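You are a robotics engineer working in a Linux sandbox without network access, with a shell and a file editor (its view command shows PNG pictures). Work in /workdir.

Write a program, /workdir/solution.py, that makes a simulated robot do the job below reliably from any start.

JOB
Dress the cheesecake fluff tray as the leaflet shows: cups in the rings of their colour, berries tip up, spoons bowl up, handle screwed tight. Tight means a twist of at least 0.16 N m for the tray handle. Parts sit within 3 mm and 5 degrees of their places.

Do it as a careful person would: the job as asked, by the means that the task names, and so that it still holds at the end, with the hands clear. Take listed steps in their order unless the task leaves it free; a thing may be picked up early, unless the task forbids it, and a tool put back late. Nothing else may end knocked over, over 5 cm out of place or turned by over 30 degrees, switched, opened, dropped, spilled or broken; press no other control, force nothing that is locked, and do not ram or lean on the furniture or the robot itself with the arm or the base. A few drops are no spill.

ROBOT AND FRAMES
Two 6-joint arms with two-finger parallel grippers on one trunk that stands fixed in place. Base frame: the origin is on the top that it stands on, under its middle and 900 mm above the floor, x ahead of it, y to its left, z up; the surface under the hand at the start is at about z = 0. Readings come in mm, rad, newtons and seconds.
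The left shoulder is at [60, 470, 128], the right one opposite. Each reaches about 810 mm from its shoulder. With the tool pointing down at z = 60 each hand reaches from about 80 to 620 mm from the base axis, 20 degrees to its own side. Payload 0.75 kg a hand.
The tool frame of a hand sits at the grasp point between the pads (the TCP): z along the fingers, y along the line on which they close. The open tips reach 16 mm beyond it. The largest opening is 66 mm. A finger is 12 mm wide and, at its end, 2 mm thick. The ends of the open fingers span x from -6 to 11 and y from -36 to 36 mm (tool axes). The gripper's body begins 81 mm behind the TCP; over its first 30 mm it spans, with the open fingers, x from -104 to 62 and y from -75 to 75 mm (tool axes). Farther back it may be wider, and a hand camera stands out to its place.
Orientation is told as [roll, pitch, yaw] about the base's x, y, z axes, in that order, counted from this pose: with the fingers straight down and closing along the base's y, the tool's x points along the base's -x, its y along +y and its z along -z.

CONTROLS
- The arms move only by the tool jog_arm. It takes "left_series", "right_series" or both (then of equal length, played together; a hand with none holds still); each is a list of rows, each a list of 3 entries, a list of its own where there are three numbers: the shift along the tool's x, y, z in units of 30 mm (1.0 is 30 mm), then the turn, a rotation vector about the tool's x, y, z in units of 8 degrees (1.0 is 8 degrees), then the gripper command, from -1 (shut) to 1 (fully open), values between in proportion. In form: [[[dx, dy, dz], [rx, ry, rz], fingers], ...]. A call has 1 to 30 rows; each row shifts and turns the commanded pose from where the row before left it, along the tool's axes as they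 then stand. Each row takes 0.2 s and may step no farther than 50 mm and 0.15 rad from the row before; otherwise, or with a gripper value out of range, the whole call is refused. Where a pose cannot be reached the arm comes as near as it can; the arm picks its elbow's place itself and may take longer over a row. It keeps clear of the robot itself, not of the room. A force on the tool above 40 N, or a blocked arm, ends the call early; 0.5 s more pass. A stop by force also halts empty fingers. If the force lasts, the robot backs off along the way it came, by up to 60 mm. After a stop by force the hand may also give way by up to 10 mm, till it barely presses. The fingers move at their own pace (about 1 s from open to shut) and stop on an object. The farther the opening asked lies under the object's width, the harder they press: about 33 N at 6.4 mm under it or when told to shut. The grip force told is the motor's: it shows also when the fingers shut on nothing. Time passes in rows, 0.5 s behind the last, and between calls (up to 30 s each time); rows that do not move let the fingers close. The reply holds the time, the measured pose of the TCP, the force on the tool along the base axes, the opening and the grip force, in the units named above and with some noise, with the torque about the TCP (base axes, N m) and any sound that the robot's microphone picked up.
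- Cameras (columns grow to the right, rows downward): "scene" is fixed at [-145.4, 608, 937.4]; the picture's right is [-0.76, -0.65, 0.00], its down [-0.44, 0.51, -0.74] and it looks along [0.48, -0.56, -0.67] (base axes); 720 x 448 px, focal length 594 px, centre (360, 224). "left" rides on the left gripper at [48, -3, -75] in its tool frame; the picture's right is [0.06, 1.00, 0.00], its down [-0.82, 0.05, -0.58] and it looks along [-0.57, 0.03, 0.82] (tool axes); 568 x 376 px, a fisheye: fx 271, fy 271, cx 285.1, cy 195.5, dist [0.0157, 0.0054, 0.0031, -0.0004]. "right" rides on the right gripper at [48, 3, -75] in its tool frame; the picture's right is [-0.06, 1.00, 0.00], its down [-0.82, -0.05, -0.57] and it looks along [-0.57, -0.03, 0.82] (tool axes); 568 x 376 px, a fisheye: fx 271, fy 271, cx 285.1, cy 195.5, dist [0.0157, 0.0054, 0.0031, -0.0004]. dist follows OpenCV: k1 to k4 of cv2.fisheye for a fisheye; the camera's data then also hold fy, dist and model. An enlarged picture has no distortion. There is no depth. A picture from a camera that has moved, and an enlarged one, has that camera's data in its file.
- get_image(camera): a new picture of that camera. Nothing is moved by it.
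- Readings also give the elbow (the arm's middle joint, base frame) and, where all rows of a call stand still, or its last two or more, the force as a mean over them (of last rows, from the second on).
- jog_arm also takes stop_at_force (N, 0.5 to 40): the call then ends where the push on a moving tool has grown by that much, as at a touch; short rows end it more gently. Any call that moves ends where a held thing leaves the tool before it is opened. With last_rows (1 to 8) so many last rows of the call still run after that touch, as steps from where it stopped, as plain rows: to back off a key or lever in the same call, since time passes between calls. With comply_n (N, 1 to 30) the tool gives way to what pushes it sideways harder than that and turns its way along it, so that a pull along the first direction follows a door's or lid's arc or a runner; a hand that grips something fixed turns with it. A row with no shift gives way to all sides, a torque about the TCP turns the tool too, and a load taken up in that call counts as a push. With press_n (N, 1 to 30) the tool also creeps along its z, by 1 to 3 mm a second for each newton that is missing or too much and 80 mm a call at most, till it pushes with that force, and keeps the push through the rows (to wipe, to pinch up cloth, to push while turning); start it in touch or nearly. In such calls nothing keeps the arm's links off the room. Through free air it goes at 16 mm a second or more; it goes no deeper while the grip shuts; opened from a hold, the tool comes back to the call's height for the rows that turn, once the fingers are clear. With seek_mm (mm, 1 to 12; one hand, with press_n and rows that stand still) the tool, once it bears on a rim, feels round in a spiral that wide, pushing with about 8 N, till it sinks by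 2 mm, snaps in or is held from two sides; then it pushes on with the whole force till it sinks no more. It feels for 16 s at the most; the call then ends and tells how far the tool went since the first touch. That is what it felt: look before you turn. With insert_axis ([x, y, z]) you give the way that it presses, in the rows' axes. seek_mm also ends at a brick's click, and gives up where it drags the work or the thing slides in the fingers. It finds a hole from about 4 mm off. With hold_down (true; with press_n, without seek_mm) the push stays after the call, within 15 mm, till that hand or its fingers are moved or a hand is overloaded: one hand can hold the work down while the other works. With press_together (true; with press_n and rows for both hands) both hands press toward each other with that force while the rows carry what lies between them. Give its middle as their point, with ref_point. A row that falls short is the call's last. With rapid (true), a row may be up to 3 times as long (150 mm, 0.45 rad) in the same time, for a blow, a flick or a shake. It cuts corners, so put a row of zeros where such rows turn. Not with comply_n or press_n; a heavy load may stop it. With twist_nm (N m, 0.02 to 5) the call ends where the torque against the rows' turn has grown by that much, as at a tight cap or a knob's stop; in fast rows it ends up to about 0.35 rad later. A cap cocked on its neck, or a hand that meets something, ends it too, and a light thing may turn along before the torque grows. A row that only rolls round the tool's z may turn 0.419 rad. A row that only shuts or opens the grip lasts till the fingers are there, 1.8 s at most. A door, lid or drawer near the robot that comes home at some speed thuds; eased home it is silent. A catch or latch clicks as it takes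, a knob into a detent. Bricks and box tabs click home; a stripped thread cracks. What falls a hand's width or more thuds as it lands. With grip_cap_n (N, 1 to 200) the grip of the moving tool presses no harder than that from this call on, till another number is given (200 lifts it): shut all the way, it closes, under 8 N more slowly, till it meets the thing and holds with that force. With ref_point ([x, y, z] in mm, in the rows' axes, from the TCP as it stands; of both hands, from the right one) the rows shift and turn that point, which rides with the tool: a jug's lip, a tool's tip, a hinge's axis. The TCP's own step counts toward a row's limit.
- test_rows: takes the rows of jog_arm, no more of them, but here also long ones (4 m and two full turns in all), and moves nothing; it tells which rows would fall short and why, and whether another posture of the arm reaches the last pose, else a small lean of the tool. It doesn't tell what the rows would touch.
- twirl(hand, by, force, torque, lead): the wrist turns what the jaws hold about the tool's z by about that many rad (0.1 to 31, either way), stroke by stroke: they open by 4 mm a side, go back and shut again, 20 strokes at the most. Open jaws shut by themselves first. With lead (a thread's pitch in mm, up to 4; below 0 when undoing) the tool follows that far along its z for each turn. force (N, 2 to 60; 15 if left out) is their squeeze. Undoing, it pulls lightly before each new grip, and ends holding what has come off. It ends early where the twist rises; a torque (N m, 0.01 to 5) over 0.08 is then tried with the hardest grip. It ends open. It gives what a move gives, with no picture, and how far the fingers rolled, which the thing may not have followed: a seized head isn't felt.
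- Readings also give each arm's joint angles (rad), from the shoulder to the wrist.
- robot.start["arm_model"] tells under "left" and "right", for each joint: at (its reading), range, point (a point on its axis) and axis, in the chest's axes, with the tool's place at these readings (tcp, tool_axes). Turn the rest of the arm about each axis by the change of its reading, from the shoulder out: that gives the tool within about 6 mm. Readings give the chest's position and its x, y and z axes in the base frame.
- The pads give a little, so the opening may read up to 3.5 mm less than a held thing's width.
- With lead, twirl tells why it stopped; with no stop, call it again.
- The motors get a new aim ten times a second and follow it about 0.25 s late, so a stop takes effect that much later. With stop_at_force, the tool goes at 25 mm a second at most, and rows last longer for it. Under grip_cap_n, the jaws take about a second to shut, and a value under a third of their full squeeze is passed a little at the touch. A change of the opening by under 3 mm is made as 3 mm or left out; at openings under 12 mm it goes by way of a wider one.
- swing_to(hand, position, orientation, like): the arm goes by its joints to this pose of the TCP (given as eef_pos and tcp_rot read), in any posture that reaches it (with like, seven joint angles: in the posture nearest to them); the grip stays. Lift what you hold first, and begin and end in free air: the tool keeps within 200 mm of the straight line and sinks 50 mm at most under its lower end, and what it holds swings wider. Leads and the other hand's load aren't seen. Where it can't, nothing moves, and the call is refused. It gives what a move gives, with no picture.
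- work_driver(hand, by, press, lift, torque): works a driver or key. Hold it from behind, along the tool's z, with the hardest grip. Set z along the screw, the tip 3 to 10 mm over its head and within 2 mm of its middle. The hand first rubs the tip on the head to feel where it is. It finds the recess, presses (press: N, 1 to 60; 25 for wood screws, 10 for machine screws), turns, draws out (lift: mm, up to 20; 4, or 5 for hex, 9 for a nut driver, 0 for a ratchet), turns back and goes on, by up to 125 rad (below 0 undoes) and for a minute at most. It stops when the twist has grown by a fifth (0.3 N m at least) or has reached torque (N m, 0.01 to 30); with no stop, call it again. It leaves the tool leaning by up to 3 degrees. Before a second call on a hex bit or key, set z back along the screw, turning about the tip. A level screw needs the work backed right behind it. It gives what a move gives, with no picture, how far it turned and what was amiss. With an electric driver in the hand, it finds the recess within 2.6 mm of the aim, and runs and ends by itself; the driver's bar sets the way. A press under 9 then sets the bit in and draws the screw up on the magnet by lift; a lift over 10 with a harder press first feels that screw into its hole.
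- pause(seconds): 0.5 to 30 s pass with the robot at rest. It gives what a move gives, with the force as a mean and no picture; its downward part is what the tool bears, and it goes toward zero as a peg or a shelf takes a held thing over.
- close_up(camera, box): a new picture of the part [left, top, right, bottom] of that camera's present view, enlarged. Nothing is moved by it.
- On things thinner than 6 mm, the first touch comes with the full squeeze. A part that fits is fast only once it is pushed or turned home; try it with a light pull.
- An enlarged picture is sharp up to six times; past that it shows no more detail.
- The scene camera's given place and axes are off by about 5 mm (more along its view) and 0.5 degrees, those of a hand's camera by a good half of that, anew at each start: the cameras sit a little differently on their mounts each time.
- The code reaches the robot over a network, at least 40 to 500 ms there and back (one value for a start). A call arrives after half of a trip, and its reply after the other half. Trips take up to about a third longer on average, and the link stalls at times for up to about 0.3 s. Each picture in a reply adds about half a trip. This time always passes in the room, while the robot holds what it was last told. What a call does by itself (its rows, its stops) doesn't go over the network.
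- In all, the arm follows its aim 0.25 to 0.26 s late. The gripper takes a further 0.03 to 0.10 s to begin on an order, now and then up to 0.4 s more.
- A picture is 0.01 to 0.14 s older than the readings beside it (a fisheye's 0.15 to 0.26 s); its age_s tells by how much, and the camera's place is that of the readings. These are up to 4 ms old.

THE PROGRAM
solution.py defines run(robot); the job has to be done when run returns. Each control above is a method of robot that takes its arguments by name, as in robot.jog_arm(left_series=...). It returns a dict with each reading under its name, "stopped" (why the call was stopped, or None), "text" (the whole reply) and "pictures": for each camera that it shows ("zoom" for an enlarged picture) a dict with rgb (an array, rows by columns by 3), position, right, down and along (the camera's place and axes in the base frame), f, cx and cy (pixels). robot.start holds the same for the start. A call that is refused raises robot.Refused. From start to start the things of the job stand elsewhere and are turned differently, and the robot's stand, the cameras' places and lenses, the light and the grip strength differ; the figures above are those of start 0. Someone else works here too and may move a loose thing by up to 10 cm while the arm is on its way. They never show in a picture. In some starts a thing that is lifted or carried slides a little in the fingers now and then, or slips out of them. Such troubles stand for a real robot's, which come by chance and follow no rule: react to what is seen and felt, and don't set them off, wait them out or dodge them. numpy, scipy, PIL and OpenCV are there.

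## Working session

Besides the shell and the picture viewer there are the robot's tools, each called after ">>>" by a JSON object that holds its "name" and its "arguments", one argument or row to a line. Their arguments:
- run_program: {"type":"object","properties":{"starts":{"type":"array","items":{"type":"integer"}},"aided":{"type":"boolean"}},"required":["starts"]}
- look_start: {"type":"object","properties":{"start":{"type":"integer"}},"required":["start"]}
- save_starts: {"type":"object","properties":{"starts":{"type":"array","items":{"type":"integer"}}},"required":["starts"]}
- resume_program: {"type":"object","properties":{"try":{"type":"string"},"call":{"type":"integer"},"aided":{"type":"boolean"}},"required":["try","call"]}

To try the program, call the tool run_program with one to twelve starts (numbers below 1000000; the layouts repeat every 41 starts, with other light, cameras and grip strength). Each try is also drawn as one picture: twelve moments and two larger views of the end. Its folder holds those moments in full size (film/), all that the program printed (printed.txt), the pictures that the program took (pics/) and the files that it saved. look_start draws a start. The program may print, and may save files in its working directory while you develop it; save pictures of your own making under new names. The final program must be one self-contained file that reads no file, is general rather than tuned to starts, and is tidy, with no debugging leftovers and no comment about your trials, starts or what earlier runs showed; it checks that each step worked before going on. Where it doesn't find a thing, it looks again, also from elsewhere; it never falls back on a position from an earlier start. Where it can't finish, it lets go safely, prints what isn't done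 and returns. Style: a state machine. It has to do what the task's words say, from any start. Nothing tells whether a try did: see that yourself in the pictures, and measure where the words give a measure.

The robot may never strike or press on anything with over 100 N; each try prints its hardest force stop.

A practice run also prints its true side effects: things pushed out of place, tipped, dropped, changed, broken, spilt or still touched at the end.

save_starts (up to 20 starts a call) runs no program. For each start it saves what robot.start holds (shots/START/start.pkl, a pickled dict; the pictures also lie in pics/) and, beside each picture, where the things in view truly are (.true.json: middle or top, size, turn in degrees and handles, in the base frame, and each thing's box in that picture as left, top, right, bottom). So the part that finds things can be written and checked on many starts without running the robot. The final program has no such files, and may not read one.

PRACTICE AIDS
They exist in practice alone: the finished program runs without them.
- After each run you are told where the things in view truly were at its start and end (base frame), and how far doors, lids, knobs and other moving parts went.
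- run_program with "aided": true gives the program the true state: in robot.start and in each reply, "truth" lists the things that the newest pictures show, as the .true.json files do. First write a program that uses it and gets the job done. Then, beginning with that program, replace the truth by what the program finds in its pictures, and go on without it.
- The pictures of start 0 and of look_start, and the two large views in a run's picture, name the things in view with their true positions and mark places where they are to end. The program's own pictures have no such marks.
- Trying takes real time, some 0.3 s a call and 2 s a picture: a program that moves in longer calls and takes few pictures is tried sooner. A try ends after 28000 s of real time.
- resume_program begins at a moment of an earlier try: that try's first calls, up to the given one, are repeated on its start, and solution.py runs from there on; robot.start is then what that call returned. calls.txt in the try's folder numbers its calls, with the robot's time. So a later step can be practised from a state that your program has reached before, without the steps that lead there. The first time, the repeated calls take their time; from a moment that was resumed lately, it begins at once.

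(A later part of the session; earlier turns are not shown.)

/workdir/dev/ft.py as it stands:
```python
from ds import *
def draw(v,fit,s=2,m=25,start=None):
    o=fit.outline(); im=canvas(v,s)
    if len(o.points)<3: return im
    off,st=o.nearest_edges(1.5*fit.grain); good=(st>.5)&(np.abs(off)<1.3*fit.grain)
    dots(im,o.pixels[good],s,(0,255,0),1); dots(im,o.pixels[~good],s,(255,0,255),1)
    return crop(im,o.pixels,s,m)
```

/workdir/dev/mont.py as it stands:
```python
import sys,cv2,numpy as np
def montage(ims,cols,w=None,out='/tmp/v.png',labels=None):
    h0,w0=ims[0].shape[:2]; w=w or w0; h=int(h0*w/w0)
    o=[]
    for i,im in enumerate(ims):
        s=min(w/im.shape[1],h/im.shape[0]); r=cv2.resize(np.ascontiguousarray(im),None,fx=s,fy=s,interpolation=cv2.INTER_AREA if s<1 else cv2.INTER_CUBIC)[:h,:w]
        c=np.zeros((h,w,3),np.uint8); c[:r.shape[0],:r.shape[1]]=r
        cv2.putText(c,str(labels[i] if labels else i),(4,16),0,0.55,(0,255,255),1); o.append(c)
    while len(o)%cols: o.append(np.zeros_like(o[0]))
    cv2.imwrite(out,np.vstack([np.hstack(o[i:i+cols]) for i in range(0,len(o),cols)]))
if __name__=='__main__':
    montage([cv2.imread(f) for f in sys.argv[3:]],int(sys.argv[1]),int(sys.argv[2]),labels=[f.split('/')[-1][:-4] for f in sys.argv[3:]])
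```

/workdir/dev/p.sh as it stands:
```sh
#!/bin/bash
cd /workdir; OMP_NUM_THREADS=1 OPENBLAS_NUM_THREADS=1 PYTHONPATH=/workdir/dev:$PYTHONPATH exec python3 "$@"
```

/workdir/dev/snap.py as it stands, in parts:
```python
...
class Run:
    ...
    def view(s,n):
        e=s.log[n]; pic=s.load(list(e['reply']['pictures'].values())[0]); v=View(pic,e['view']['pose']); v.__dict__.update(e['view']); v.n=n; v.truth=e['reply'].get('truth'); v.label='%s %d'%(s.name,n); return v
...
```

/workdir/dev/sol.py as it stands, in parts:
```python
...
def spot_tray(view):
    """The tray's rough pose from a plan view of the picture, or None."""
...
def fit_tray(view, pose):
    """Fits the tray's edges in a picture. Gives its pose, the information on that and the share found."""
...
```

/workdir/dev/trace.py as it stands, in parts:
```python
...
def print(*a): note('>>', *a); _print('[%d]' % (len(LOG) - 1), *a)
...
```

>>> {"name": "run_program", "arguments": {
  "starts": [56,130,164,166,168,171,173,176,179,182,187,192],
  "aided": true
}}

```text
start 56: the program ran to its end; ended at 1476 s after 981 calls; force stops 0; side effects: none; picture: runs/033_start56/film.png
truly, at the start (base frame, mm): round serving tray middle [325.0, -10.0, 87.0], turned -90.0 degrees; vanilla fluff cup middle [430.0, 310.0, 98.0], turned -90.0 degrees; strawberry fluff cup middle [335.0, 205.0, 98.0], turned -90.0 degrees; cocoa fluff cup middle [240.0, 310.0, 98.0], turned -90.0 degrees; vanilla fluff cup middle [240.0, 205.0, 98.0], turned -90.0 degrees; strawberry fluff cup middle [335.0, 310.0, 98.0], turned -90.0 degrees; cocoa fluff cup middle [430.0, 205.0, 98.0], turned -90.0 degrees; tasting spoon middle [435.0, -194.0, 116.0], turned -90.0 degrees; tasting spoon middle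 [435.0, -228.0, 116.0], turned -90.0 degrees; tasting spoon middle [435.0, -262.0, 116.0], turned -90.0 degrees; tasting spoon middle [435.0, -296.0, 116.0], turned -90.0 degrees; tasting spoon middle [435.0, -330.0, 116.0], turned -90.0 degrees; tasting spoon middle [435.0, -364.0, 116.0], turned -90.0 degrees; garnish berry middle [345.0, -211.0, 81.0], turned -90.0 degrees; garnish berry middle [345.0, -272.0, 81.0], turned -20.0 degrees; garnish berry middle [345.0, -334.0, 81.0], turned 50.0 degrees
truly, at the end (base frame, mm): round serving tray middle [326.0, -9.0, 87.0], turned -90.0 degrees; vanilla fluff cup middle [326.0, 72.0, 107.0], turned -140.0 degrees; strawberry fluff cup middle [256.0, 32.0, 107.0], turned -120.0 degrees; cocoa fluff cup middle [257.0, -47.0, 107.0], turned -110.0 degrees; vanilla fluff cup middle [325.0, -88.0, 107.0], turned -89.0 degrees; strawberry fluff cup middle [395.0, -48.0, 107.0], turned -126.0 degrees; cocoa fluff cup middle [395.0, 32.0, 107.0], turned -101.0 degrees; tasting spoon middle [274.0, -96.0, 134.0], turned -91.0 degrees; tasting spoon middle [378.0, -97.0, 134.0], turned -91.0 degrees; tasting spoon middle [222.0, -6.0, 134.0], turned -91.0 degrees; tasting spoon middle [431.0, -7.0, 134.0], turned -92.0 degrees; tasting spoon middle [275.0, 84.0, 134.0], turned -90.0 degrees; tasting spoon middle [378.0, 83.0, 134.0], turned -90.0 degrees; garnish berry middle [326.0, -88.0, 150.0], turned -121.0 degrees; garnish berry middle [256.0, -46.0, 150.0], turned 40.0 degrees; garnish berry middle [256.0, 33.0, 150.0], turned 69.0 degrees
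[634] The berry sits 1.8 mm off.
[636] The berry sits 1.9 mm off.
[638] The berry sits 1.7 mm off.
[645] The berry sits 2.4 mm off.
[732] The berry sits 1.9 mm off.
[981] The tray is dressed.
[981] wall 2467 cpu 220 {'start': (1, 0), 'jog_arm': (622, 1409), 'get_image': (194, 326), 'close_up': (165, 282)}

start 130: the program ran to its end; ended at 1875 s after 1214 calls; force stops 0; side effects: none; picture: runs/033_start130/film.png
truly, at the start (base frame, mm): round serving tray middle [325.0, 40.0, 87.0], turned -90.0 degrees; vanilla fluff cup middle [430.0, 360.0, 98.0], turned -90.0 degrees; strawberry fluff cup middle [335.0, 255.0, 98.0], turned -90.0 degrees; cocoa fluff cup middle [240.0, 360.0, 98.0], turned -90.0 degrees; vanilla fluff cup middle [240.0, 255.0, 98.0], turned -90.0 degrees; strawberry fluff cup middle [335.0, 360.0, 98.0], turned -90.0 degrees; cocoa fluff cup middle [430.0, 255.0, 98.0], turned -90.0 degrees; tasting spoon middle [435.0, -144.0, 116.0], turned -90.0 degrees; tasting spoon middle [435.0, -178.0, 116.0], turned -90.0 degrees; tasting spoon middle [435.0, -212.0, 116.0], turned -90.0 degrees; tasting spoon middle [435.0, -246.0, 116.0], turned -90.0 degrees; tasting spoon middle [435.0, -280.0, 116.0], turned -90.0 degrees; tasting spoon middle [435.0, -314.0, 116.0], turned -90.0 degrees; garnish berry middle [345.0, -161.0, 81.0], turned -90.0 degrees; garnish berry middle [346.0, -222.0, 81.0], turned -20.0 degrees; garnish berry middle [345.0, -284.0, 81.0], turned 50.0 degrees
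truly, at the end (base frame, mm): round serving tray middle [325.0, 41.0, 87.0], turned -90.0 degrees; vanilla fluff cup middle [325.0, 121.0, 107.0], turned -116.0 degrees; strawberry fluff cup middle [256.0, 81.0, 107.0], turned -100.0 degrees; cocoa fluff cup middle [394.0, 82.0, 107.0], turned -110.0 degrees; vanilla fluff cup middle [325.0, -39.0, 107.0], turned -90.0 degrees; strawberry fluff cup middle [395.0, 0.0, 107.0], turned -120.0 degrees; cocoa fluff cup middle [257.0, 1.0, 107.0], turned -131.0 degrees; tasting spoon middle [273.0, -49.0, 134.0], turned -91.0 degrees; tasting spoon middle [379.0, -49.0, 134.0], turned -91.0 degrees; tasting spoon middle [221.0, 43.0, 134.0], turned -90.0 degrees; tasting spoon middle [430.0, 43.0, 134.0], turned -90.0 degrees; tasting spoon middle [273.0, 132.0, 134.0], turned -92.0 degrees; tasting spoon middle [378.0, 133.0, 134.0], turned -91.0 degrees; garnish berry middle [326.0, -39.0, 150.0], turned -129.0 degrees; garnish berry middle [395.0, 0.0, 150.0], turned 0.0 degrees; garnish berry middle [256.0, 81.0, 150.0], turned 70.0 degrees
[295] The spoon sits 2.9 mm off.
[365] The spoon sits 4.7 mm off.
[520] The spoon sits 3.9 mm off.
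[562] The spoon sits 2.1 mm off.
[842] The berry sits 1.6 mm off.
[848] The berry sits 1.7 mm off.
[850] The berry sits 1.5 mm off.
[928] The vanilla cup sits 3.2 mm off.
[1214] The tray is dressed.
[1214] wall 3140 cpu 308 {'start': (1, 0), 'jog_arm': (759, 1825), 'get_image': (242, 384), 'close_up': (213, 365)}

start 164: the program ran to its end; ended at 1839 s after 971 calls; force stops 0; side effects: none; picture: runs/033_start164/film.png
truly, at the start (base frame, mm): round serving tray middle [325.0, -10.0, 87.0], turned -90.0 degrees; vanilla fluff cup middle [430.0, 310.0, 98.0], turned -90.0 degrees; strawberry fluff cup middle [335.0, 205.0, 98.0], turned -90.0 degrees; cocoa fluff cup middle [240.0, 310.0, 98.0], turned -90.0 degrees; vanilla fluff cup middle [240.0, 205.0, 98.0], turned -90.0 degrees; strawberry fluff cup middle [335.0, 310.0, 98.0], turned -90.0 degrees; cocoa fluff cup middle [430.0, 205.0, 98.0], turned -90.0 degrees; tasting spoon middle [435.0, -194.0, 116.0], turned -90.0 degrees; tasting spoon middle [435.0, -228.0, 116.0], turned -90.0 degrees; tasting spoon middle [435.0, -262.0, 116.0], turned -90.0 degrees; tasting spoon middle [435.0, -296.0, 116.0], turned -90.0 degrees; tasting spoon middle [435.0, -330.0, 116.0], turned -90.0 degrees; tasting spoon middle [435.0, -364.0, 116.0], turned -90.0 degrees; garnish berry middle [345.0, -211.0, 81.0], turned -90.0 degrees; garnish berry middle [345.0, -272.0, 81.0], turned -20.0 degrees; garnish berry middle [345.0, -334.0, 81.0], turned 50.0 degrees
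truly, at the end (base frame, mm): round serving tray middle [326.0, -9.0, 87.0], turned -90.0 degrees; vanilla fluff cup middle [326.0, 71.0, 107.0], turned -141.0 degrees; strawberry fluff cup middle [257.0, 31.0, 107.0], turned -120.0 degrees; cocoa fluff cup middle [256.0, -48.0, 107.0], turned -110.0 degrees; vanilla fluff cup middle [325.0, -90.0, 107.0], turned -101.0 degrees; strawberry fluff cup middle [394.0, -49.0, 107.0], turned -130.0 degrees; cocoa fluff cup middle [395.0, 30.0, 107.0], turned -100.0 degrees; tasting spoon middle [274.0, -97.0, 134.0], turned -91.0 degrees; tasting spoon middle [378.0, -98.0, 134.0], turned -92.0 degrees; tasting spoon middle [221.0, -6.0, 134.0], turned -90.0 degrees; tasting spoon middle [430.0, -7.0, 134.0], turned -91.0 degrees; tasting spoon middle [274.0, 84.0, 134.0], turned -91.0 degrees; tasting spoon middle [379.0, 82.0, 134.0], turned -91.0 degrees; garnish berry middle [326.0, -89.0, 150.0], turned -121.0 degrees; garnish berry middle [255.0, -48.0, 150.0], turned 50.0 degrees; garnish berry middle [256.0, 32.0, 150.0], turned 69.0 degrees
[99] The cup is not where it should be.
[620] The spoon sits 0.5 mm off.
[627] The berry sits 3.4 mm off.
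[630] The berry sits 2.3 mm off.
[879] The spoon sits 0.5 mm off.
[971] The tray is dressed.
[971] wall 2936 cpu 297 {'start': (1, 0), 'jog_arm': (588, 1653), 'get_image': (190, 348), 'close_up': (193, 367)}

start 166: the program ran to its end; ended at 1670 s after 1100 calls; force stops 0; side effects: none; picture: runs/033_start166/film.png
truly, at the start (base frame, mm): round serving tray middle [325.0, 40.0, 87.0], turned -90.0 degrees; vanilla fluff cup middle [430.0, 360.0, 98.0], turned -90.0 degrees; strawberry fluff cup middle [335.0, 255.0, 98.0], turned -90.0 degrees; cocoa fluff cup middle [240.0, 360.0, 98.0], turned -90.0 degrees; vanilla fluff cup middle [240.0, 255.0, 98.0], turned -90.0 degrees; strawberry fluff cup middle [335.0, 360.0, 98.0], turned -90.0 degrees; cocoa fluff cup middle [430.0, 255.0, 98.0], turned -90.0 degrees; tasting spoon middle [435.0, -144.0, 116.0], turned -90.0 degrees; tasting spoon middle [435.0, -178.0, 116.0], turned -90.0 degrees; tasting spoon middle [435.0, -212.0, 116.0], turned -90.0 degrees; tasting spoon middle [435.0, -246.0, 116.0], turned -90.0 degrees; tasting spoon middle [435.0, -280.0, 116.0], turned -90.0 degrees; tasting spoon middle [435.0, -314.0, 116.0], turned -90.0 degrees; garnish berry middle [345.0, -161.0, 81.0], turned -90.0 degrees; garnish berry middle [346.0, -222.0, 81.0], turned -20.0 degrees; garnish berry middle [345.0, -284.0, 81.0], turned 50.0 degrees
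truly, at the end (base frame, mm): round serving tray middle [325.0, 41.0, 87.0], turned -90.0 degrees; vanilla fluff cup middle [326.0, 121.0, 107.0], turned -120.0 degrees; strawberry fluff cup middle [255.0, 82.0, 107.0], turned -100.0 degrees; cocoa fluff cup middle [395.0, 80.0, 107.0], turned -111.0 degrees; vanilla fluff cup middle [325.0, -38.0, 107.0], turned -90.0 degrees; strawberry fluff cup middle [394.0, 1.0, 107.0], turned -120.0 degrees; cocoa fluff cup middle [256.0, 2.0, 107.0], turned -127.0 degrees; tasting spoon middle [272.0, -47.0, 134.0], turned -90.0 degrees; tasting spoon middle [377.0, -47.0, 134.0], turned -90.0 degrees; tasting spoon middle [221.0, 43.0, 134.0], turned -90.0 degrees; tasting spoon middle [429.0, 43.0, 134.0], turned -92.0 degrees; tasting spoon middle [273.0, 134.0, 134.0], turned -91.0 degrees; tasting spoon middle [377.0, 133.0, 134.0], turned -90.0 degrees; garnish berry middle [326.0, -38.0, 150.0], turned -124.0 degrees; garnish berry middle [395.0, 1.0, 150.0], turned -1.0 degrees; garnish berry middle [255.0, 82.0, 150.0], turned 68.0 degrees
[250] The spoon sits 2.9 mm off.
[459] The spoon sits 3.6 mm off.
[701] The berry sits 3.1 mm off.
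[703] The berry sits 2.2 mm off.
[707] The berry sits 1.7 mm off.
[709] The berry sits 2.5 mm off.
[807] The spoon sits 1.6 mm off.
[815] The berry sits 1.6 mm off.
[1100] The tray is dressed.
[1100] wall 2793 cpu 254 {'start': (1, 0), 'jog_arm': (659, 1557), 'get_image': (240, 400), 'close_up': (201, 358)}

start 168: the program ran to its end; ended at 1976 s after 1188 calls; force stops 0; side effects: none; picture: runs/033_start168/film.png
truly, at the start (base frame, mm): round serving tray middle [325.0, -10.0, 87.0], turned -90.0 degrees; vanilla fluff cup middle [430.0, 310.0, 98.0], turned -90.0 degrees; strawberry fluff cup middle [335.0, 205.0, 98.0], turned -90.0 degrees; cocoa fluff cup middle [240.0, 310.0, 98.0], turned -90.0 degrees; vanilla fluff cup middle [240.0, 205.0, 98.0], turned -90.0 degrees; strawberry fluff cup middle [335.0, 310.0, 98.0], turned -90.0 degrees; cocoa fluff cup middle [430.0, 205.0, 98.0], turned -90.0 degrees; tasting spoon middle [435.0, -194.0, 116.0], turned -90.0 degrees; tasting spoon middle [435.0, -228.0, 116.0], turned -90.0 degrees; tasting spoon middle [435.0, -262.0, 116.0], turned -90.0 degrees; tasting spoon middle [435.0, -296.0, 116.0], turned -90.0 degrees; tasting spoon middle [435.0, -330.0, 116.0], turned -90.0 degrees; tasting spoon middle [435.0, -364.0, 116.0], turned -90.0 degrees; garnish berry middle [345.0, -210.0, 81.0], turned -90.0 degrees; garnish berry middle [346.0, -272.0, 81.0], turned -20.0 degrees; garnish berry middle [345.0, -333.0, 81.0], turned 50.0 degrees
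truly, at the end (base frame, mm): round serving tray middle [326.0, -6.0, 87.0], turned -90.0 degrees; vanilla fluff cup middle [326.0, 74.0, 107.0], turned -140.0 degrees; strawberry fluff cup middle [257.0, 34.0, 107.0], turned -120.0 degrees; cocoa fluff cup middle [256.0, -46.0, 107.0], turned -120.0 degrees; vanilla fluff cup middle [326.0, -86.0, 107.0], turned -99.0 degrees; strawberry fluff cup middle [396.0, -46.0, 107.0], turned -129.0 degrees; cocoa fluff cup middle [396.0, 33.0, 107.0], turned -110.0 degrees; tasting spoon middle [275.0, -94.0, 134.0], turned -91.0 degrees; tasting spoon middle [223.0, -5.0, 134.0], turned -91.0 degrees; tasting spoon middle [379.0, -94.0, 134.0], turned -91.0 degrees; tasting spoon middle [274.0, 86.0, 134.0], turned -90.0 degrees; tasting spoon middle [430.0, -3.0, 134.0], turned -92.0 degrees; tasting spoon middle [378.0, 87.0, 134.0], turned -90.0 degrees; garnish berry middle [256.0, -47.0, 150.0], turned -32.0 degrees; garnish berry middle [326.0, -87.0, 150.0], turned -40.0 degrees; garnish berry middle [395.0, -45.0, 150.0], turned 81.0 degrees
[187] The cup is not where it should be.
[334] The spoon sits 2.4 mm off.
[396] In lower: the spoon does not go into its seat.
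[426] The spoon sits 3.3 mm off.
[726] The berry sits 3.5 mm off.
[728] The berry sits 2.1 mm off.
[731] The berry sits 2.9 mm off.
[735] The berry sits 2.0 mm off.
[852] The berry sits 2.1 mm off.
[854] The berry sits 2.8 mm off.
[923] The berry sits 2.3 mm off.
[1002] In lower: the handle does not go into its seat.
[1188] The tray is dressed.
[1188] wall 3119 cpu 278 {'start': (1, 0), 'jog_arm': (700, 1771), 'get_image': (266, 436), 'close_up': (222, 411)}

start 171: the program ran to its end; ended at 1401 s after 921 calls; force stops 0; side effects: none; picture: runs/033_start171/film.png
truly, at the start (base frame, mm): round serving tray middle [325.0, 40.0, 87.0], turned -90.0 degrees; vanilla fluff cup middle [430.0, 360.0, 98.0], turned -90.0 degrees; strawberry fluff cup middle [335.0, 255.0, 98.0], turned -90.0 degrees; cocoa fluff cup middle [240.0, 360.0, 98.0], turned -90.0 degrees; vanilla fluff cup middle [240.0, 255.0, 98.0], turned -90.0 degrees; strawberry fluff cup middle [335.0, 360.0, 98.0], turned -90.0 degrees; cocoa fluff cup middle [430.0, 255.0, 98.0], turned -90.0 degrees; tasting spoon middle [435.0, -144.0, 116.0], turned -90.0 degrees; tasting spoon middle [435.0, -178.0, 116.0], turned -90.0 degrees; tasting spoon middle [435.0, -212.0, 116.0], turned -90.0 degrees; tasting spoon middle [435.0, -246.0, 116.0], turned -90.0 degrees; tasting spoon middle [435.0, -280.0, 116.0], turned -90.0 degrees; tasting spoon middle [435.0, -314.0, 116.0], turned -90.0 degrees; garnish berry middle [345.0, -161.0, 81.0], turned -90.0 degrees; garnish berry middle [346.0, -222.0, 81.0], turned -20.0 degrees; garnish berry middle [345.0, -284.0, 81.0], turned 50.0 degrees
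truly, at the end (base frame, mm): round serving tray middle [325.0, 41.0, 87.0], turned -90.0 degrees; vanilla fluff cup middle [325.0, 121.0, 107.0], turned -121.0 degrees; strawberry fluff cup middle [255.0, 81.0, 107.0], turned -100.0 degrees; cocoa fluff cup middle [394.0, 81.0, 107.0], turned -110.0 degrees; vanilla fluff cup middle [325.0, -39.0, 107.0], turned -90.0 degrees; strawberry fluff cup middle [395.0, 0.0, 107.0], turned -120.0 degrees; cocoa fluff cup middle [257.0, 1.0, 107.0], turned -130.0 degrees; tasting spoon middle [273.0, -48.0, 134.0], turned -89.0 degrees; tasting spoon middle [377.0, -47.0, 134.0], turned -91.0 degrees; tasting spoon middle [221.0, 43.0, 134.0], turned -90.0 degrees; tasting spoon middle [429.0, 43.0, 134.0], turned -91.0 degrees; tasting spoon middle [274.0, 134.0, 134.0], turned -91.0 degrees; tasting spoon middle [377.0, 133.0, 134.0], turned -91.0 degrees; garnish berry middle [325.0, -38.0, 150.0], turned -130.0 degrees; garnish berry middle [395.0, 1.0, 150.0], turned 0.0 degrees; garnish berry middle [254.0, 80.0, 150.0], turned 70.0 degrees
[363] The spoon sits 3.6 mm off.
[617] The berry sits 1.8 mm off.
[622] The berry sits 3.0 mm off.
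[624] The berry sits 2.0 mm off.
[628] The berry sits 2.4 mm off.
[921] The tray is dressed.
[921] wall 2451 cpu 216 {'start': (1, 0), 'jog_arm': (554, 1399), 'get_image': (213, 361), 'close_up': (154, 268)}

start 173: the program ran to its end; ended at 1836 s after 1180 calls; force stops 0; side effects: none; picture: runs/033_start173/film.png
truly, at the start (base frame, mm): round serving tray middle [325.0, -10.0, 87.0], turned -90.0 degrees; vanilla fluff cup middle [430.0, 310.0, 98.0], turned -90.0 degrees; strawberry fluff cup middle [335.0, 205.0, 98.0], turned -90.0 degrees; cocoa fluff cup middle [240.0, 310.0, 98.0], turned -90.0 degrees; vanilla fluff cup middle [240.0, 205.0, 98.0], turned -90.0 degrees; strawberry fluff cup middle [335.0, 310.0, 98.0], turned -90.0 degrees; cocoa fluff cup middle [430.0, 205.0, 98.0], turned -90.0 degrees; tasting spoon middle [435.0, -194.0, 116.0], turned -90.0 degrees; tasting spoon middle [435.0, -228.0, 116.0], turned -90.0 degrees; tasting spoon middle [435.0, -262.0, 116.0], turned -90.0 degrees; tasting spoon middle [435.0, -296.0, 116.0], turned -90.0 degrees; tasting spoon middle [435.0, -330.0, 116.0], turned -90.0 degrees; tasting spoon middle [435.0, -364.0, 116.0], turned -90.0 degrees; garnish berry middle [345.0, -211.0, 81.0], turned -90.0 degrees; garnish berry middle [345.0, -272.0, 81.0], turned -20.0 degrees; garnish berry middle [345.0, -334.0, 81.0], turned 50.0 degrees
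truly, at the end (base frame, mm): round serving tray middle [321.0, -13.0, 87.0], turned -90.0 degrees; vanilla fluff cup middle [322.0, 66.0, 107.0], turned -141.0 degrees; strawberry fluff cup middle [252.0, 27.0, 107.0], turned -122.0 degrees; cocoa fluff cup middle [251.0, -52.0, 107.0], turned -111.0 degrees; vanilla fluff cup middle [321.0, -93.0, 107.0], turned -91.0 degrees; strawberry fluff cup middle [391.0, -54.0, 107.0], turned -132.0 degrees; cocoa fluff cup middle [390.0, 26.0, 107.0], turned -101.0 degrees; tasting spoon middle [268.0, -103.0, 134.0], turned -92.0 degrees; tasting spoon middle [217.0, -14.0, 134.0], turned -92.0 degrees; tasting spoon middle [425.0, -12.0, 134.0], turned -91.0 degrees; tasting spoon middle [373.0, -106.0, 134.0], turned 89.0 degrees; tasting spoon middle [270.0, 79.0, 134.0], turned -91.0 degrees; tasting spoon middle [374.0, 79.0, 134.0], turned -94.0 degrees; garnish berry middle [320.0, -93.0, 150.0], turned -122.0 degrees; garnish berry middle [251.0, -52.0, 150.0], turned 50.0 degrees; garnish berry middle [254.0, 27.0, 150.0], turned 70.0 degrees
[99] In carry: the left arm was stopped in row 5 (left hand): the held thing left the tool; the commanded pose is now the measured one.
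[223] The spoon is not where it should be.
[374] In search: the right arm was short of its aim.
[507] The spoon sits 5.6 mm off.
[849] The berry sits 2.2 mm off.
[851] The berry sits 3.7 mm off.
[857] The berry sits 2.2 mm off.
[859] The berry sits 1.7 mm off.
[1180] The tray is dressed.
[1180] wall 3042 cpu 316 {'start': (1, 0), 'jog_arm': (660, 1667), 'get_image': (303, 462), 'close_up': (217, 354)}

start 176: the program ran to its end; ended at 225 s after 130 calls; force stops 0; side effects: none; picture: runs/033_start176/film.png
truly, at the start (base frame, mm): round serving tray middle [325.0, -10.0, 87.0], turned -90.0 degrees; vanilla fluff cup middle [430.0, 310.0, 98.0], turned -90.0 degrees; strawberry fluff cup middle [335.0, 205.0, 98.0], turned -90.0 degrees; cocoa fluff cup middle [240.0, 310.0, 98.0], turned -90.0 degrees; vanilla fluff cup middle [240.0, 205.0, 98.0], turned -90.0 degrees; strawberry fluff cup middle [335.0, 310.0, 98.0], turned -90.0 degrees; cocoa fluff cup middle [430.0, 205.0, 98.0], turned -90.0 degrees; tasting spoon middle [435.0, -228.0, 116.0], turned -90.0 degrees; tasting spoon middle [435.0, -262.0, 116.0], turned -90.0 degrees; tasting spoon middle [435.0, -296.0, 116.0], turned -90.0 degrees; tasting spoon middle [435.0, -330.0, 116.0], turned -90.0 degrees; tasting spoon middle [435.0, -364.0, 116.0], turned -90.0 degrees; garnish berry middle [345.0, -210.0, 81.0], turned -90.0 degrees; garnish berry middle [346.0, -272.0, 81.0], turned -20.0 degrees; garnish berry middle [345.0, -333.0, 81.0], turned 50.0 degrees; garnish berry middle [282.0, -210.0, 81.0], turned 120.0 degrees
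truly, at the end (base frame, mm): round serving tray middle [325.0, -10.0, 87.0], turned -90.0 degrees; vanilla fluff cup middle [430.0, 310.0, 98.0], turned -90.0 degrees; strawberry fluff cup middle [335.0, 205.0, 98.0], turned -90.0 degrees; cocoa fluff cup middle [240.0, 310.0, 98.0], turned -90.0 degrees; vanilla fluff cup middle [240.0, 205.0, 98.0], turned -90.0 degrees; strawberry fluff cup middle [335.0, 310.0, 98.0], turned -90.0 degrees; cocoa fluff cup middle [430.0, 205.0, 98.0], turned -90.0 degrees; tasting spoon middle [435.0, -194.0, 116.0], turned -90.0 degrees; tasting spoon middle [435.0, -228.0, 116.0], turned -90.0 degrees; tasting spoon middle [435.0, -262.0, 116.0], turned -90.0 degrees; tasting spoon middle [435.0, -296.0, 116.0], turned -90.0 degrees; tasting spoon middle [435.0, -330.0, 116.0], turned -90.0 degrees; tasting spoon middle [435.0, -364.0, 116.0], turned -90.0 degrees; garnish berry middle [345.0, -210.0, 81.0], turned -90.0 degrees; garnish berry middle [346.0, -272.0, 81.0], turned -20.0 degrees; garnish berry middle [345.0, -333.0, 81.0], turned 50.0 degrees
[44] In survey: the left camera saw too little of the tray.
[86] In survey: the left camera saw too little of the tray.
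[129] In survey: the left camera saw too little of the tray.
[130] Not done: anything.
[130] wall 362 cpu 16 {'start': (1, 0), 'jog_arm': (64, 193), 'get_image': (66, 108)}

start 179: the program ran to its end; ended at 1721 s after 1082 calls; force stops 0; side effects: none; picture: runs/033_start179/film.png
truly, at the start (base frame, mm): round serving tray middle [325.0, -10.0, 87.0], turned -90.0 degrees; vanilla fluff cup middle [430.0, 310.0, 98.0], turned -90.0 degrees; strawberry fluff cup middle [335.0, 205.0, 98.0], turned -90.0 degrees; cocoa fluff cup middle [240.0, 310.0, 98.0], turned -90.0 degrees; vanilla fluff cup middle [240.0, 205.0, 98.0], turned -90.0 degrees; strawberry fluff cup middle [335.0, 310.0, 98.0], turned -90.0 degrees; cocoa fluff cup middle [430.0, 205.0, 98.0], turned -90.0 degrees; tasting spoon middle [435.0, -194.0, 116.0], turned -90.0 degrees; tasting spoon middle [435.0, -228.0, 116.0], turned -90.0 degrees; tasting spoon middle [435.0, -262.0, 116.0], turned -90.0 degrees; tasting spoon middle [435.0, -296.0, 116.0], turned -90.0 degrees; tasting spoon middle [435.0, -330.0, 116.0], turned -90.0 degrees; tasting spoon middle [435.0, -364.0, 116.0], turned -90.0 degrees; garnish berry middle [345.0, -211.0, 81.0], turned -90.0 degrees; garnish berry middle [345.0, -272.0, 81.0], turned -20.0 degrees; garnish berry middle [345.0, -334.0, 81.0], turned 50.0 degrees
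truly, at the end (base frame, mm): round serving tray middle [325.0, -9.0, 87.0], turned -90.0 degrees; vanilla fluff cup middle [325.0, 70.0, 107.0], turned -140.0 degrees; strawberry fluff cup middle [257.0, 31.0, 107.0], turned -120.0 degrees; cocoa fluff cup middle [255.0, -48.0, 107.0], turned -110.0 degrees; vanilla fluff cup middle [326.0, -90.0, 107.0], turned -100.0 degrees; strawberry fluff cup middle [394.0, -48.0, 107.0], turned -129.0 degrees; cocoa fluff cup middle [394.0, 31.0, 107.0], turned -100.0 degrees; tasting spoon middle [273.0, -97.0, 134.0], turned -90.0 degrees; tasting spoon middle [377.0, -97.0, 134.0], turned -91.0 degrees; tasting spoon middle [221.0, -7.0, 134.0], turned -90.0 degrees; tasting spoon middle [429.0, -7.0, 134.0], turned -91.0 degrees; tasting spoon middle [274.0, 83.0, 134.0], turned -91.0 degrees; tasting spoon middle [377.0, 83.0, 134.0], turned -91.0 degrees; garnish berry middle [325.0, -89.0, 150.0], turned -121.0 degrees; garnish berry middle [255.0, -47.0, 150.0], turned 40.0 degrees; garnish berry middle [257.0, 31.0, 150.0], turned 69.0 degrees
[276] The spoon sits 4.2 mm off.
[319] The spoon sits 2.7 mm off.
[387] The spoon sits 3.0 mm off.
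[732] The berry sits 2.5 mm off.
[736] The berry sits 1.6 mm off.
[743] The berry sits 2.1 mm off.
[985] The spoon sits 0.5 mm off.
[1082] The tray is dressed.
[1082] wall 2774 cpu 231 {'start': (1, 0), 'jog_arm': (637, 1572), 'get_image': (224, 361), 'close_up': (221, 390)}

start 182: the program ran to its end; ended at 1647 s after 895 calls; force stops 0; side effects: none; picture: runs/033_start182/film.png
truly, at the start (base frame, mm): round serving tray middle [325.0, -10.0, 87.0], turned -90.0 degrees; vanilla fluff cup middle [430.0, 310.0, 98.0], turned -90.0 degrees; strawberry fluff cup middle [335.0, 205.0, 98.0], turned -90.0 degrees; cocoa fluff cup middle [240.0, 310.0, 98.0], turned -90.0 degrees; vanilla fluff cup middle [240.0, 205.0, 98.0], turned -90.0 degrees; strawberry fluff cup middle [335.0, 310.0, 98.0], turned -90.0 degrees; cocoa fluff cup middle [430.0, 205.0, 98.0], turned -90.0 degrees; tasting spoon middle [435.0, -194.0, 116.0], turned -90.0 degrees; tasting spoon middle [435.0, -228.0, 116.0], turned -90.0 degrees; tasting spoon middle [435.0, -262.0, 116.0], turned -90.0 degrees; tasting spoon middle [435.0, -296.0, 116.0], turned -90.0 degrees; tasting spoon middle [435.0, -330.0, 116.0], turned -90.0 degrees; tasting spoon middle [435.0, -364.0, 116.0], turned -90.0 degrees; garnish berry middle [345.0, -211.0, 81.0], turned -90.0 degrees; garnish berry middle [345.0, -272.0, 81.0], turned -20.0 degrees; garnish berry middle [345.0, -334.0, 81.0], turned 50.0 degrees
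truly, at the end (base frame, mm): round serving tray middle [324.0, -12.0, 87.0], turned -91.0 degrees; vanilla fluff cup middle [326.0, 68.0, 107.0], turned -141.0 degrees; strawberry fluff cup middle [256.0, 29.0, 107.0], turned -121.0 degrees; cocoa fluff cup middle [254.0, -52.0, 107.0], turned -108.0 degrees; vanilla fluff cup middle [323.0, -92.0, 107.0], turned -91.0 degrees; strawberry fluff cup middle [392.0, -53.0, 107.0], turned -132.0 degrees; cocoa fluff cup middle [394.0, 27.0, 107.0], turned -102.0 degrees; tasting spoon middle [271.0, -99.0, 134.0], turned -91.0 degrees; tasting spoon middle [221.0, -8.0, 134.0], turned -92.0 degrees; tasting spoon middle [428.0, -12.0, 134.0], turned -91.0 degrees; tasting spoon middle [274.0, 81.0, 134.0], turned -91.0 degrees; tasting spoon middle [379.0, 77.0, 134.0], turned -91.0 degrees; garnish berry middle [323.0, -92.0, 150.0], turned -121.0 degrees; garnish berry middle [254.0, -52.0, 150.0], turned 52.0 degrees; garnish berry middle [256.0, 29.0, 150.0], turned 81.0 degrees; garnish berry middle [393.0, -55.0, 150.0], turned 126.0 degrees
[136] The cup is not where it should be.
[247] The spoon sits 3.2 mm off.
[625] The berry sits 2.2 mm off.
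[627] The berry sits 2.3 mm off.
[632] The berry sits 1.7 mm off.
[634] The berry sits 2.0 mm off.
[895] The tray is dressed.
[895] wall 2644 cpu 224 {'start': (1, 0), 'jog_arm': (569, 1576), 'get_image': (167, 306), 'close_up': (159, 311)}

start 187: the program ran to its end; ended at 1816 s after 913 calls; force stops 0; side effects: none; picture: runs/033_start187/film.png
truly, at the start (base frame, mm): round serving tray middle [325.0, -10.0, 87.0], turned -90.0 degrees; vanilla fluff cup middle [430.0, 310.0, 98.0], turned -90.0 degrees; strawberry fluff cup middle [335.0, 205.0, 98.0], turned -90.0 degrees; cocoa fluff cup middle [240.0, 310.0, 98.0], turned -90.0 degrees; vanilla fluff cup middle [240.0, 205.0, 98.0], turned -90.0 degrees; strawberry fluff cup middle [335.0, 310.0, 98.0], turned -90.0 degrees; cocoa fluff cup middle [430.0, 205.0, 98.0], turned -90.0 degrees; tasting spoon middle [435.0, -194.0, 116.0], turned -90.0 degrees; tasting spoon middle [435.0, -228.0, 116.0], turned -90.0 degrees; tasting spoon middle [435.0, -262.0, 116.0], turned -90.0 degrees; tasting spoon middle [435.0, -296.0, 116.0], turned -90.0 degrees; tasting spoon middle [435.0, -330.0, 116.0], turned -90.0 degrees; tasting spoon middle [435.0, -364.0, 116.0], turned -90.0 degrees; garnish berry middle [345.0, -211.0, 81.0], turned -90.0 degrees; garnish berry middle [345.0, -272.0, 81.0], turned -20.0 degrees; garnish berry middle [345.0, -334.0, 81.0], turned 50.0 degrees
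truly, at the end (base frame, mm): round serving tray middle [324.0, -11.0, 87.0], turned -90.0 degrees; vanilla fluff cup middle [325.0, 69.0, 107.0], turned -141.0 degrees; strawberry fluff cup middle [255.0, 28.0, 107.0], turned -123.0 degrees; cocoa fluff cup middle [255.0, -50.0, 107.0], turned -106.0 degrees; vanilla fluff cup middle [324.0, -92.0, 107.0], turned -89.0 degrees; strawberry fluff cup middle [392.0, -52.0, 107.0], turned -122.0 degrees; cocoa fluff cup middle [393.0, 28.0, 107.0], turned -100.0 degrees; tasting spoon middle [272.0, -99.0, 134.0], turned -89.0 degrees; tasting spoon middle [376.0, -99.0, 134.0], turned -90.0 degrees; tasting spoon middle [220.0, -13.0, 134.0], turned -91.0 degrees; tasting spoon middle [428.0, -9.0, 134.0], turned -90.0 degrees; tasting spoon middle [272.0, 81.0, 134.0], turned -90.0 degrees; tasting spoon middle [376.0, 81.0, 134.0], turned -90.0 degrees; garnish berry middle [324.0, -92.0, 150.0], turned -130.0 degrees; garnish berry middle [254.0, -50.0, 150.0], turned 50.0 degrees; garnish berry middle [255.0, 28.0, 150.0], turned 71.0 degrees
[563] The berry sits 1.6 mm off.
[565] The berry sits 2.6 mm off.
[572] The berry sits 1.7 mm off.
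[574] The berry sits 3.2 mm off.
[666] The berry sits 2.6 mm off.
[913] The tray is dressed.
[913] wall 2656 cpu 219 {'start': (1, 0), 'jog_arm': (577, 1582), 'get_image': (170, 308), 'close_up': (166, 341)}

start 192: the program ran to its end; ended at 1950 s after 1469 calls; force stops 0; side effects: none; picture: runs/033_start192/film.png
truly, at the start (base frame, mm): round serving tray middle [325.0, -10.0, 87.0], turned -90.0 degrees; vanilla fluff cup middle [430.0, 310.0, 98.0], turned -90.0 degrees; strawberry fluff cup middle [335.0, 205.0, 98.0], turned -90.0 degrees; cocoa fluff cup middle [240.0, 310.0, 98.0], turned -90.0 degrees; vanilla fluff cup middle [240.0, 205.0, 98.0], turned -90.0 degrees; strawberry fluff cup middle [335.0, 310.0, 98.0], turned -90.0 degrees; cocoa fluff cup middle [430.0, 205.0, 98.0], turned -90.0 degrees; tasting spoon middle [435.0, -194.0, 116.0], turned -90.0 degrees; tasting spoon middle [435.0, -228.0, 116.0], turned -90.0 degrees; tasting spoon middle [435.0, -262.0, 116.0], turned -90.0 degrees; tasting spoon middle [435.0, -296.0, 116.0], turned -90.0 degrees; tasting spoon middle [435.0, -330.0, 116.0], turned -90.0 degrees; tasting spoon middle [435.0, -364.0, 116.0], turned -90.0 degrees; garnish berry middle [345.0, -211.0, 81.0], turned -90.0 degrees; garnish berry middle [345.0, -272.0, 81.0], turned -20.0 degrees; garnish berry middle [345.0, -334.0, 81.0], turned 50.0 degrees
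truly, at the end (base frame, mm): round serving tray middle [324.0, -11.0, 87.0], turned -90.0 degrees; vanilla fluff cup middle [326.0, 68.0, 107.0], turned -141.0 degrees; strawberry fluff cup middle [256.0, 30.0, 107.0], turned -120.0 degrees; cocoa fluff cup middle [255.0, -51.0, 107.0], turned -120.0 degrees; vanilla fluff cup middle [325.0, -91.0, 107.0], turned -81.0 degrees; strawberry fluff cup middle [393.0, -52.0, 107.0], turned -120.0 degrees; cocoa fluff cup middle [393.0, 28.0, 107.0], turned -99.0 degrees; tasting spoon middle [272.0, -99.0, 134.0], turned -90.0 degrees; tasting spoon middle [221.0, -9.0, 134.0], turned -91.0 degrees; tasting spoon middle [376.0, -103.0, 134.0], turned -90.0 degrees; tasting spoon middle [273.0, 81.0, 134.0], turned -91.0 degrees; tasting spoon middle [427.0, -12.0, 134.0], turned -90.0 degrees; tasting spoon middle [377.0, 76.0, 134.0], turned -90.0 degrees; garnish berry middle [256.0, -50.0, 150.0], turned -31.0 degrees; garnish berry middle [326.0, -92.0, 150.0], turned -40.0 degrees; garnish berry middle [394.0, -52.0, 150.0], turned 145.0 degrees
[345] The spoon sits 5.4 mm off.
[436] The spoon sits 5.1 mm off.
[468] The spoon sits 3.0 mm off.
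[736] The berry is not where it should be.
[952] The berry sits 1.7 mm off.
[958] The berry sits 3.7 mm off.
[960] The berry sits 4.8 mm off.
[962] The berry sits 1.5 mm off.
[1085] The berry sits 2.5 mm off.
[1151] The berry sits 2.2 mm off.
[1469] The tray is dressed.
[1469] wall 3319 cpu 274 {'start': (1, 0), 'jog_arm': (737, 1691), 'get_image': (394, 600), 'close_up': (338, 552)}
```

```bash
cd /workdir; cat src/40_tray.py; awk '/get_image/{print $1}' runs/033_start176/calls.txt | tr '\n' ' '
```

```text
# ---------------------------------------------------------------- the tray and the fingers in a picture

BOARD = 64.0                # height of the board that everything stands on
DECK = BOARD + 18.0         # the tray's upper face
TRAY_RADIUS, RING_RADIUS = 120.0, 29.0
DECK_COLOUR = np.array([156.0, 175.0, 185.0])
WELLS = 80.0 * around(6)    # tray frame: origin on the deck, x through a vanilla ring
SLEEVES = 104.0 * around(12)[1::2]


def tray_outline():
    """Points of the rings' outer edges and of the deck's rim, with the way to the blue side."""
    spokes, rim = around(48), around(144)
    points = np.vstack([well + RING_RADIUS * spokes for well in WELLS] + [TRAY_RADIUS * rim])
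    return points, np.vstack([spokes] * 6 + [-rim]), np.arange(len(points)) >= 6 * len(spokes)


def spot_tray(view):
    """The tray's rough pose from a plan view of the picture, or None."""
    cell, half = 3.0, 150
    ticks = np.arange(-half, half + 1) * cell
    middle = view.hit(view.centre, DECK)
    middle = view.eye + unit(middle - view.eye) * [1, 1, 0] * min(np.linalg.norm(middle - view.eye), 1500) * 0.8
    grid = np.stack(np.meshgrid(ticks + middle[0], ticks + middle[1], [DECK], indexing="ij"), -1)[:, :, 0]
    pixels = view.project(grid)
    plan = view.colours(pixels)
    lit = view.contains(pixels) & (plan.mean(-1) > 55)
    evidences = [np.float32(lit * np.clip((neutral - warmth(plan)) / 0.04, -1, 1) * (warmth(plan) > -0.75))
                 for neutral in (-0.15, -0.03, 0.08, 0.2)]
    offsets = np.stack(np.meshgrid(ticks[half - 45:half + 46], ticks[half - 45:half + 46], indexing="ij"), -1)
    best = (0.0, None)
    for angle in np.radians(np.arange(0, 60, 5)):
        wells = WELLS @ rot(UP * angle).T
        ring = np.linalg.norm(offsets[:, :, None] - wells[:, :2], axis=-1).min(-1) < RING_RADIUS
        pattern = np.where(ring, -1.2, np.where(np.linalg.norm(offsets, axis=-1) < TRAY_RADIUS, 1.0, -0.4))
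        pattern = np.float32(pattern / np.abs(pattern).sum())
        match = np.max([cv2.matchTemplate(evidence, pattern, cv2.TM_CCORR) for evidence in evidences], 0)
        i, j = np.unravel_index(match.argmax(), match.shape)
        if match[i, j] > best[0]:
            best = (match[i, j], frame(grid[i + 45, j + 45], rot(UP * angle)))
    return best[1] if best[0] > 0.33 else None


def turned_like(pose, tray):
    """A pose of the tray, turned by sixths to lie as nearly as it can like another."""
    return spun(pose, np.round(wrap(bearing(tray[:3, 0]) - bearing(pose[:3, 0])) * 3 / np.pi) * np.pi / 3)


def fit_tray(view, pose):
    """Fits the tray's edges in a picture. Gives its pose, the information on that and the share found."""
    points, blue_side, is_rim = tray_outline()
    for reach in (12, 8, 4, 2, 2):
        world, outward = apply(pose, points), blue_side @ pose[:3, :3].T
        lines = Profiles(view, world, np.cross(outward, UP), outward, reach)
        pixels, strength, warm, blue = lines.best(-lines.slope(warmth(lines.rgb)))
        expected = lines.in_view & ~(is_rim & (np.sum((world - view.eye) * outward, 1) > 0))
        found = (expected & (strength > 0.12) & (warmth(blue) < warmth(warm) - 0.15) & (warmth(blue) < 0.12)
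                 & (blue.mean(1) > 45) & (warm.mean(1) > 40))
        if found.sum() < 20:
            return pose, np.zeros((6, 6)), 0.0
        pose, misfit, information = align(view, pose, world[found], pixels[found], lines.normal[found],
                                          max(0.5, reach / 5), [15, 15, 15, 0.1, 0.1, 0.1])
    return pose, information, np.sum(np.abs(misfit) < 0.8) / expected.sum()


def colour_cast(view, tray):
    """How much too strong, as logarithms, a picture's red, green and blue are, going by the bare deck."""
    excess = np.log(np.median(view.colours(view.project(apply(tray, 32 * around(60)))), 0) / DECK_COLOUR + 0.01)
    return excess - excess.mean()


def finger_outline(opening):
    """The edges of the fingertips that the hand's camera sees: points, tangents and outward ways, tool frame."""
    parts = []
    for side in (-1, 1):
        y = side * opening / 2
        for corner, tangent, outward, steps in (
                ([-0.83, y, 15.3], [-0.363, side * 0.102, -1], [0, -side, 0], np.linspace(2, 30, 24)),
                ([-0.83, y, 15.3], [1, 0, 0], [0, -side, 0], np.linspace(2, 8, 6)),
                ([9.23, y + side * 1.65, 15.3], [0.19, side * 0.467, -1], [1, 0, 0.3], np.linspace(2, 22, 24))):
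            parts += [(np.array(corner) + step * np.array(tangent), tangent, outward) for step in steps]
    return [np.array(column, float) for column in zip(*parts)]


def fit_fingers(views, mount):
    """The camera's pose on the tool and the information on it, from pictures with the fingers open."""
    points, tangents, outward = finger_outline(views[0].opening)
    blend = copy(views[0])
    blend.pose, blend.rgb = mount, np.mean([view.rgb for view in views], 0)
    hand = frame(mount[:3, 3])
    local = points - mount[:3, 3]
    for reach in (18, 8, 3, 2):
        world = apply(hand, local)
        lines = Profiles(blend, world, tangents, outward, reach)
        pixels, strength, _, _ = lines.best(lines.slope(np.log(lines.rgb.mean(-1) + 25)))
        found = strength > 0.1
        hand, misfit, information = align(blend, hand, world[found], pixels[found], lines.normal[found],
                                          max(0.5, reach / 5), [4, 4, 4, 0.007, 0.007, 0.007])
    if np.sum(np.abs(misfit) < 0.8) < 0.7 * len(points):
        return None
    return frame(mount[:3, 3]) @ invert(hand) @ mount, loosen(information, 0.15, 0.002)


def loosen(information, shift, turn):
    """The information left when an error of this size is added to a pose."""
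    extra = np.diag([shift] * 3 + [turn] * 3) ** 2
    return np.linalg.solve(np.eye(6) + information @ extra, information)


def sighting(view, tray, seen, information):
    """Where the camera stood, given that the tray stands at one pose and was seen at another."""
    correction = tray @ invert(seen)
    camera = correction @ view.pose
    to_tray = np.kron(np.eye(2), correction[:3, :3].T) @ lever(tray[:3, 3] - camera[:3, 3])
    return view.angles, camera, to_tray.T @ loosen(information, 0.12, 0.0007) @ to_tray


3 4 6 7 9 11 12 14 16 18 20 22 24 26 27 30 32 34 36 38 40 42 44 47 49 51 53 55 56 58 60 62 64 66 68 69 72 74 76 78 80 82 84 86 89 91 92 94 96 98 99 101 103 105 107 109 111 112 115 117 119 121 123 125 127 129 
```

```bash
cd /workdir; cat > /tmp/t.py <<'E'
from snap import *
r=Run('033_start176'); V=[r.view(n) for n in range(45) if 'view' in r.log[n]]; ims=[]
for v in V:
    s=spot_tray(v); sh=None
    if s is not None: s,inf,sh=fit_tray(v,s)
    print(v.n,v.side,None if s is None else s[:3,3].round(),sh and round(sh,2))
    if v.side=='left' or v.n<8: im=np.ascontiguousarray(v.rgb[...,::-1].astype(np.uint8)); cv2.putText(im,str(v.n),(5,35),0,1,(0,255,255),2); ims.append(im)
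montage(ims[-12:],4,w=360,labels=['']*12)
E
bash dev/p.sh /tmp/t.py
```

```text
4 right [334.  -4.  82.] 0.68
7 right [329.  -6.  80.] 0.63
9 right [331.  -0.  82.] 0.63
12 right [334.  -3.  81.] 0.6
14 right [334.  -4.  82.] 0.63
16 right [334.  -4.  82.] 0.69
18 right None None
20 right [334.  -4.  82.] 0.69
22 right [334.  -4.  82.] 0.76
24 right [333.  -4.  82.] 0.63
27 right [334.  -3.  82.] 0.69
30 left [321. -18.  87.] 0.58
32 left [302.   7.  76.] 0.31
34 left [303.   8.  77.] 0.39
36 left [303.   5.  72.] 0.28
38 left [295.   6.  81.] 0.58
40 left None None
42 left [299.   7.  76.] 0.3
44 left [305.   5.  72.] 0.36
```

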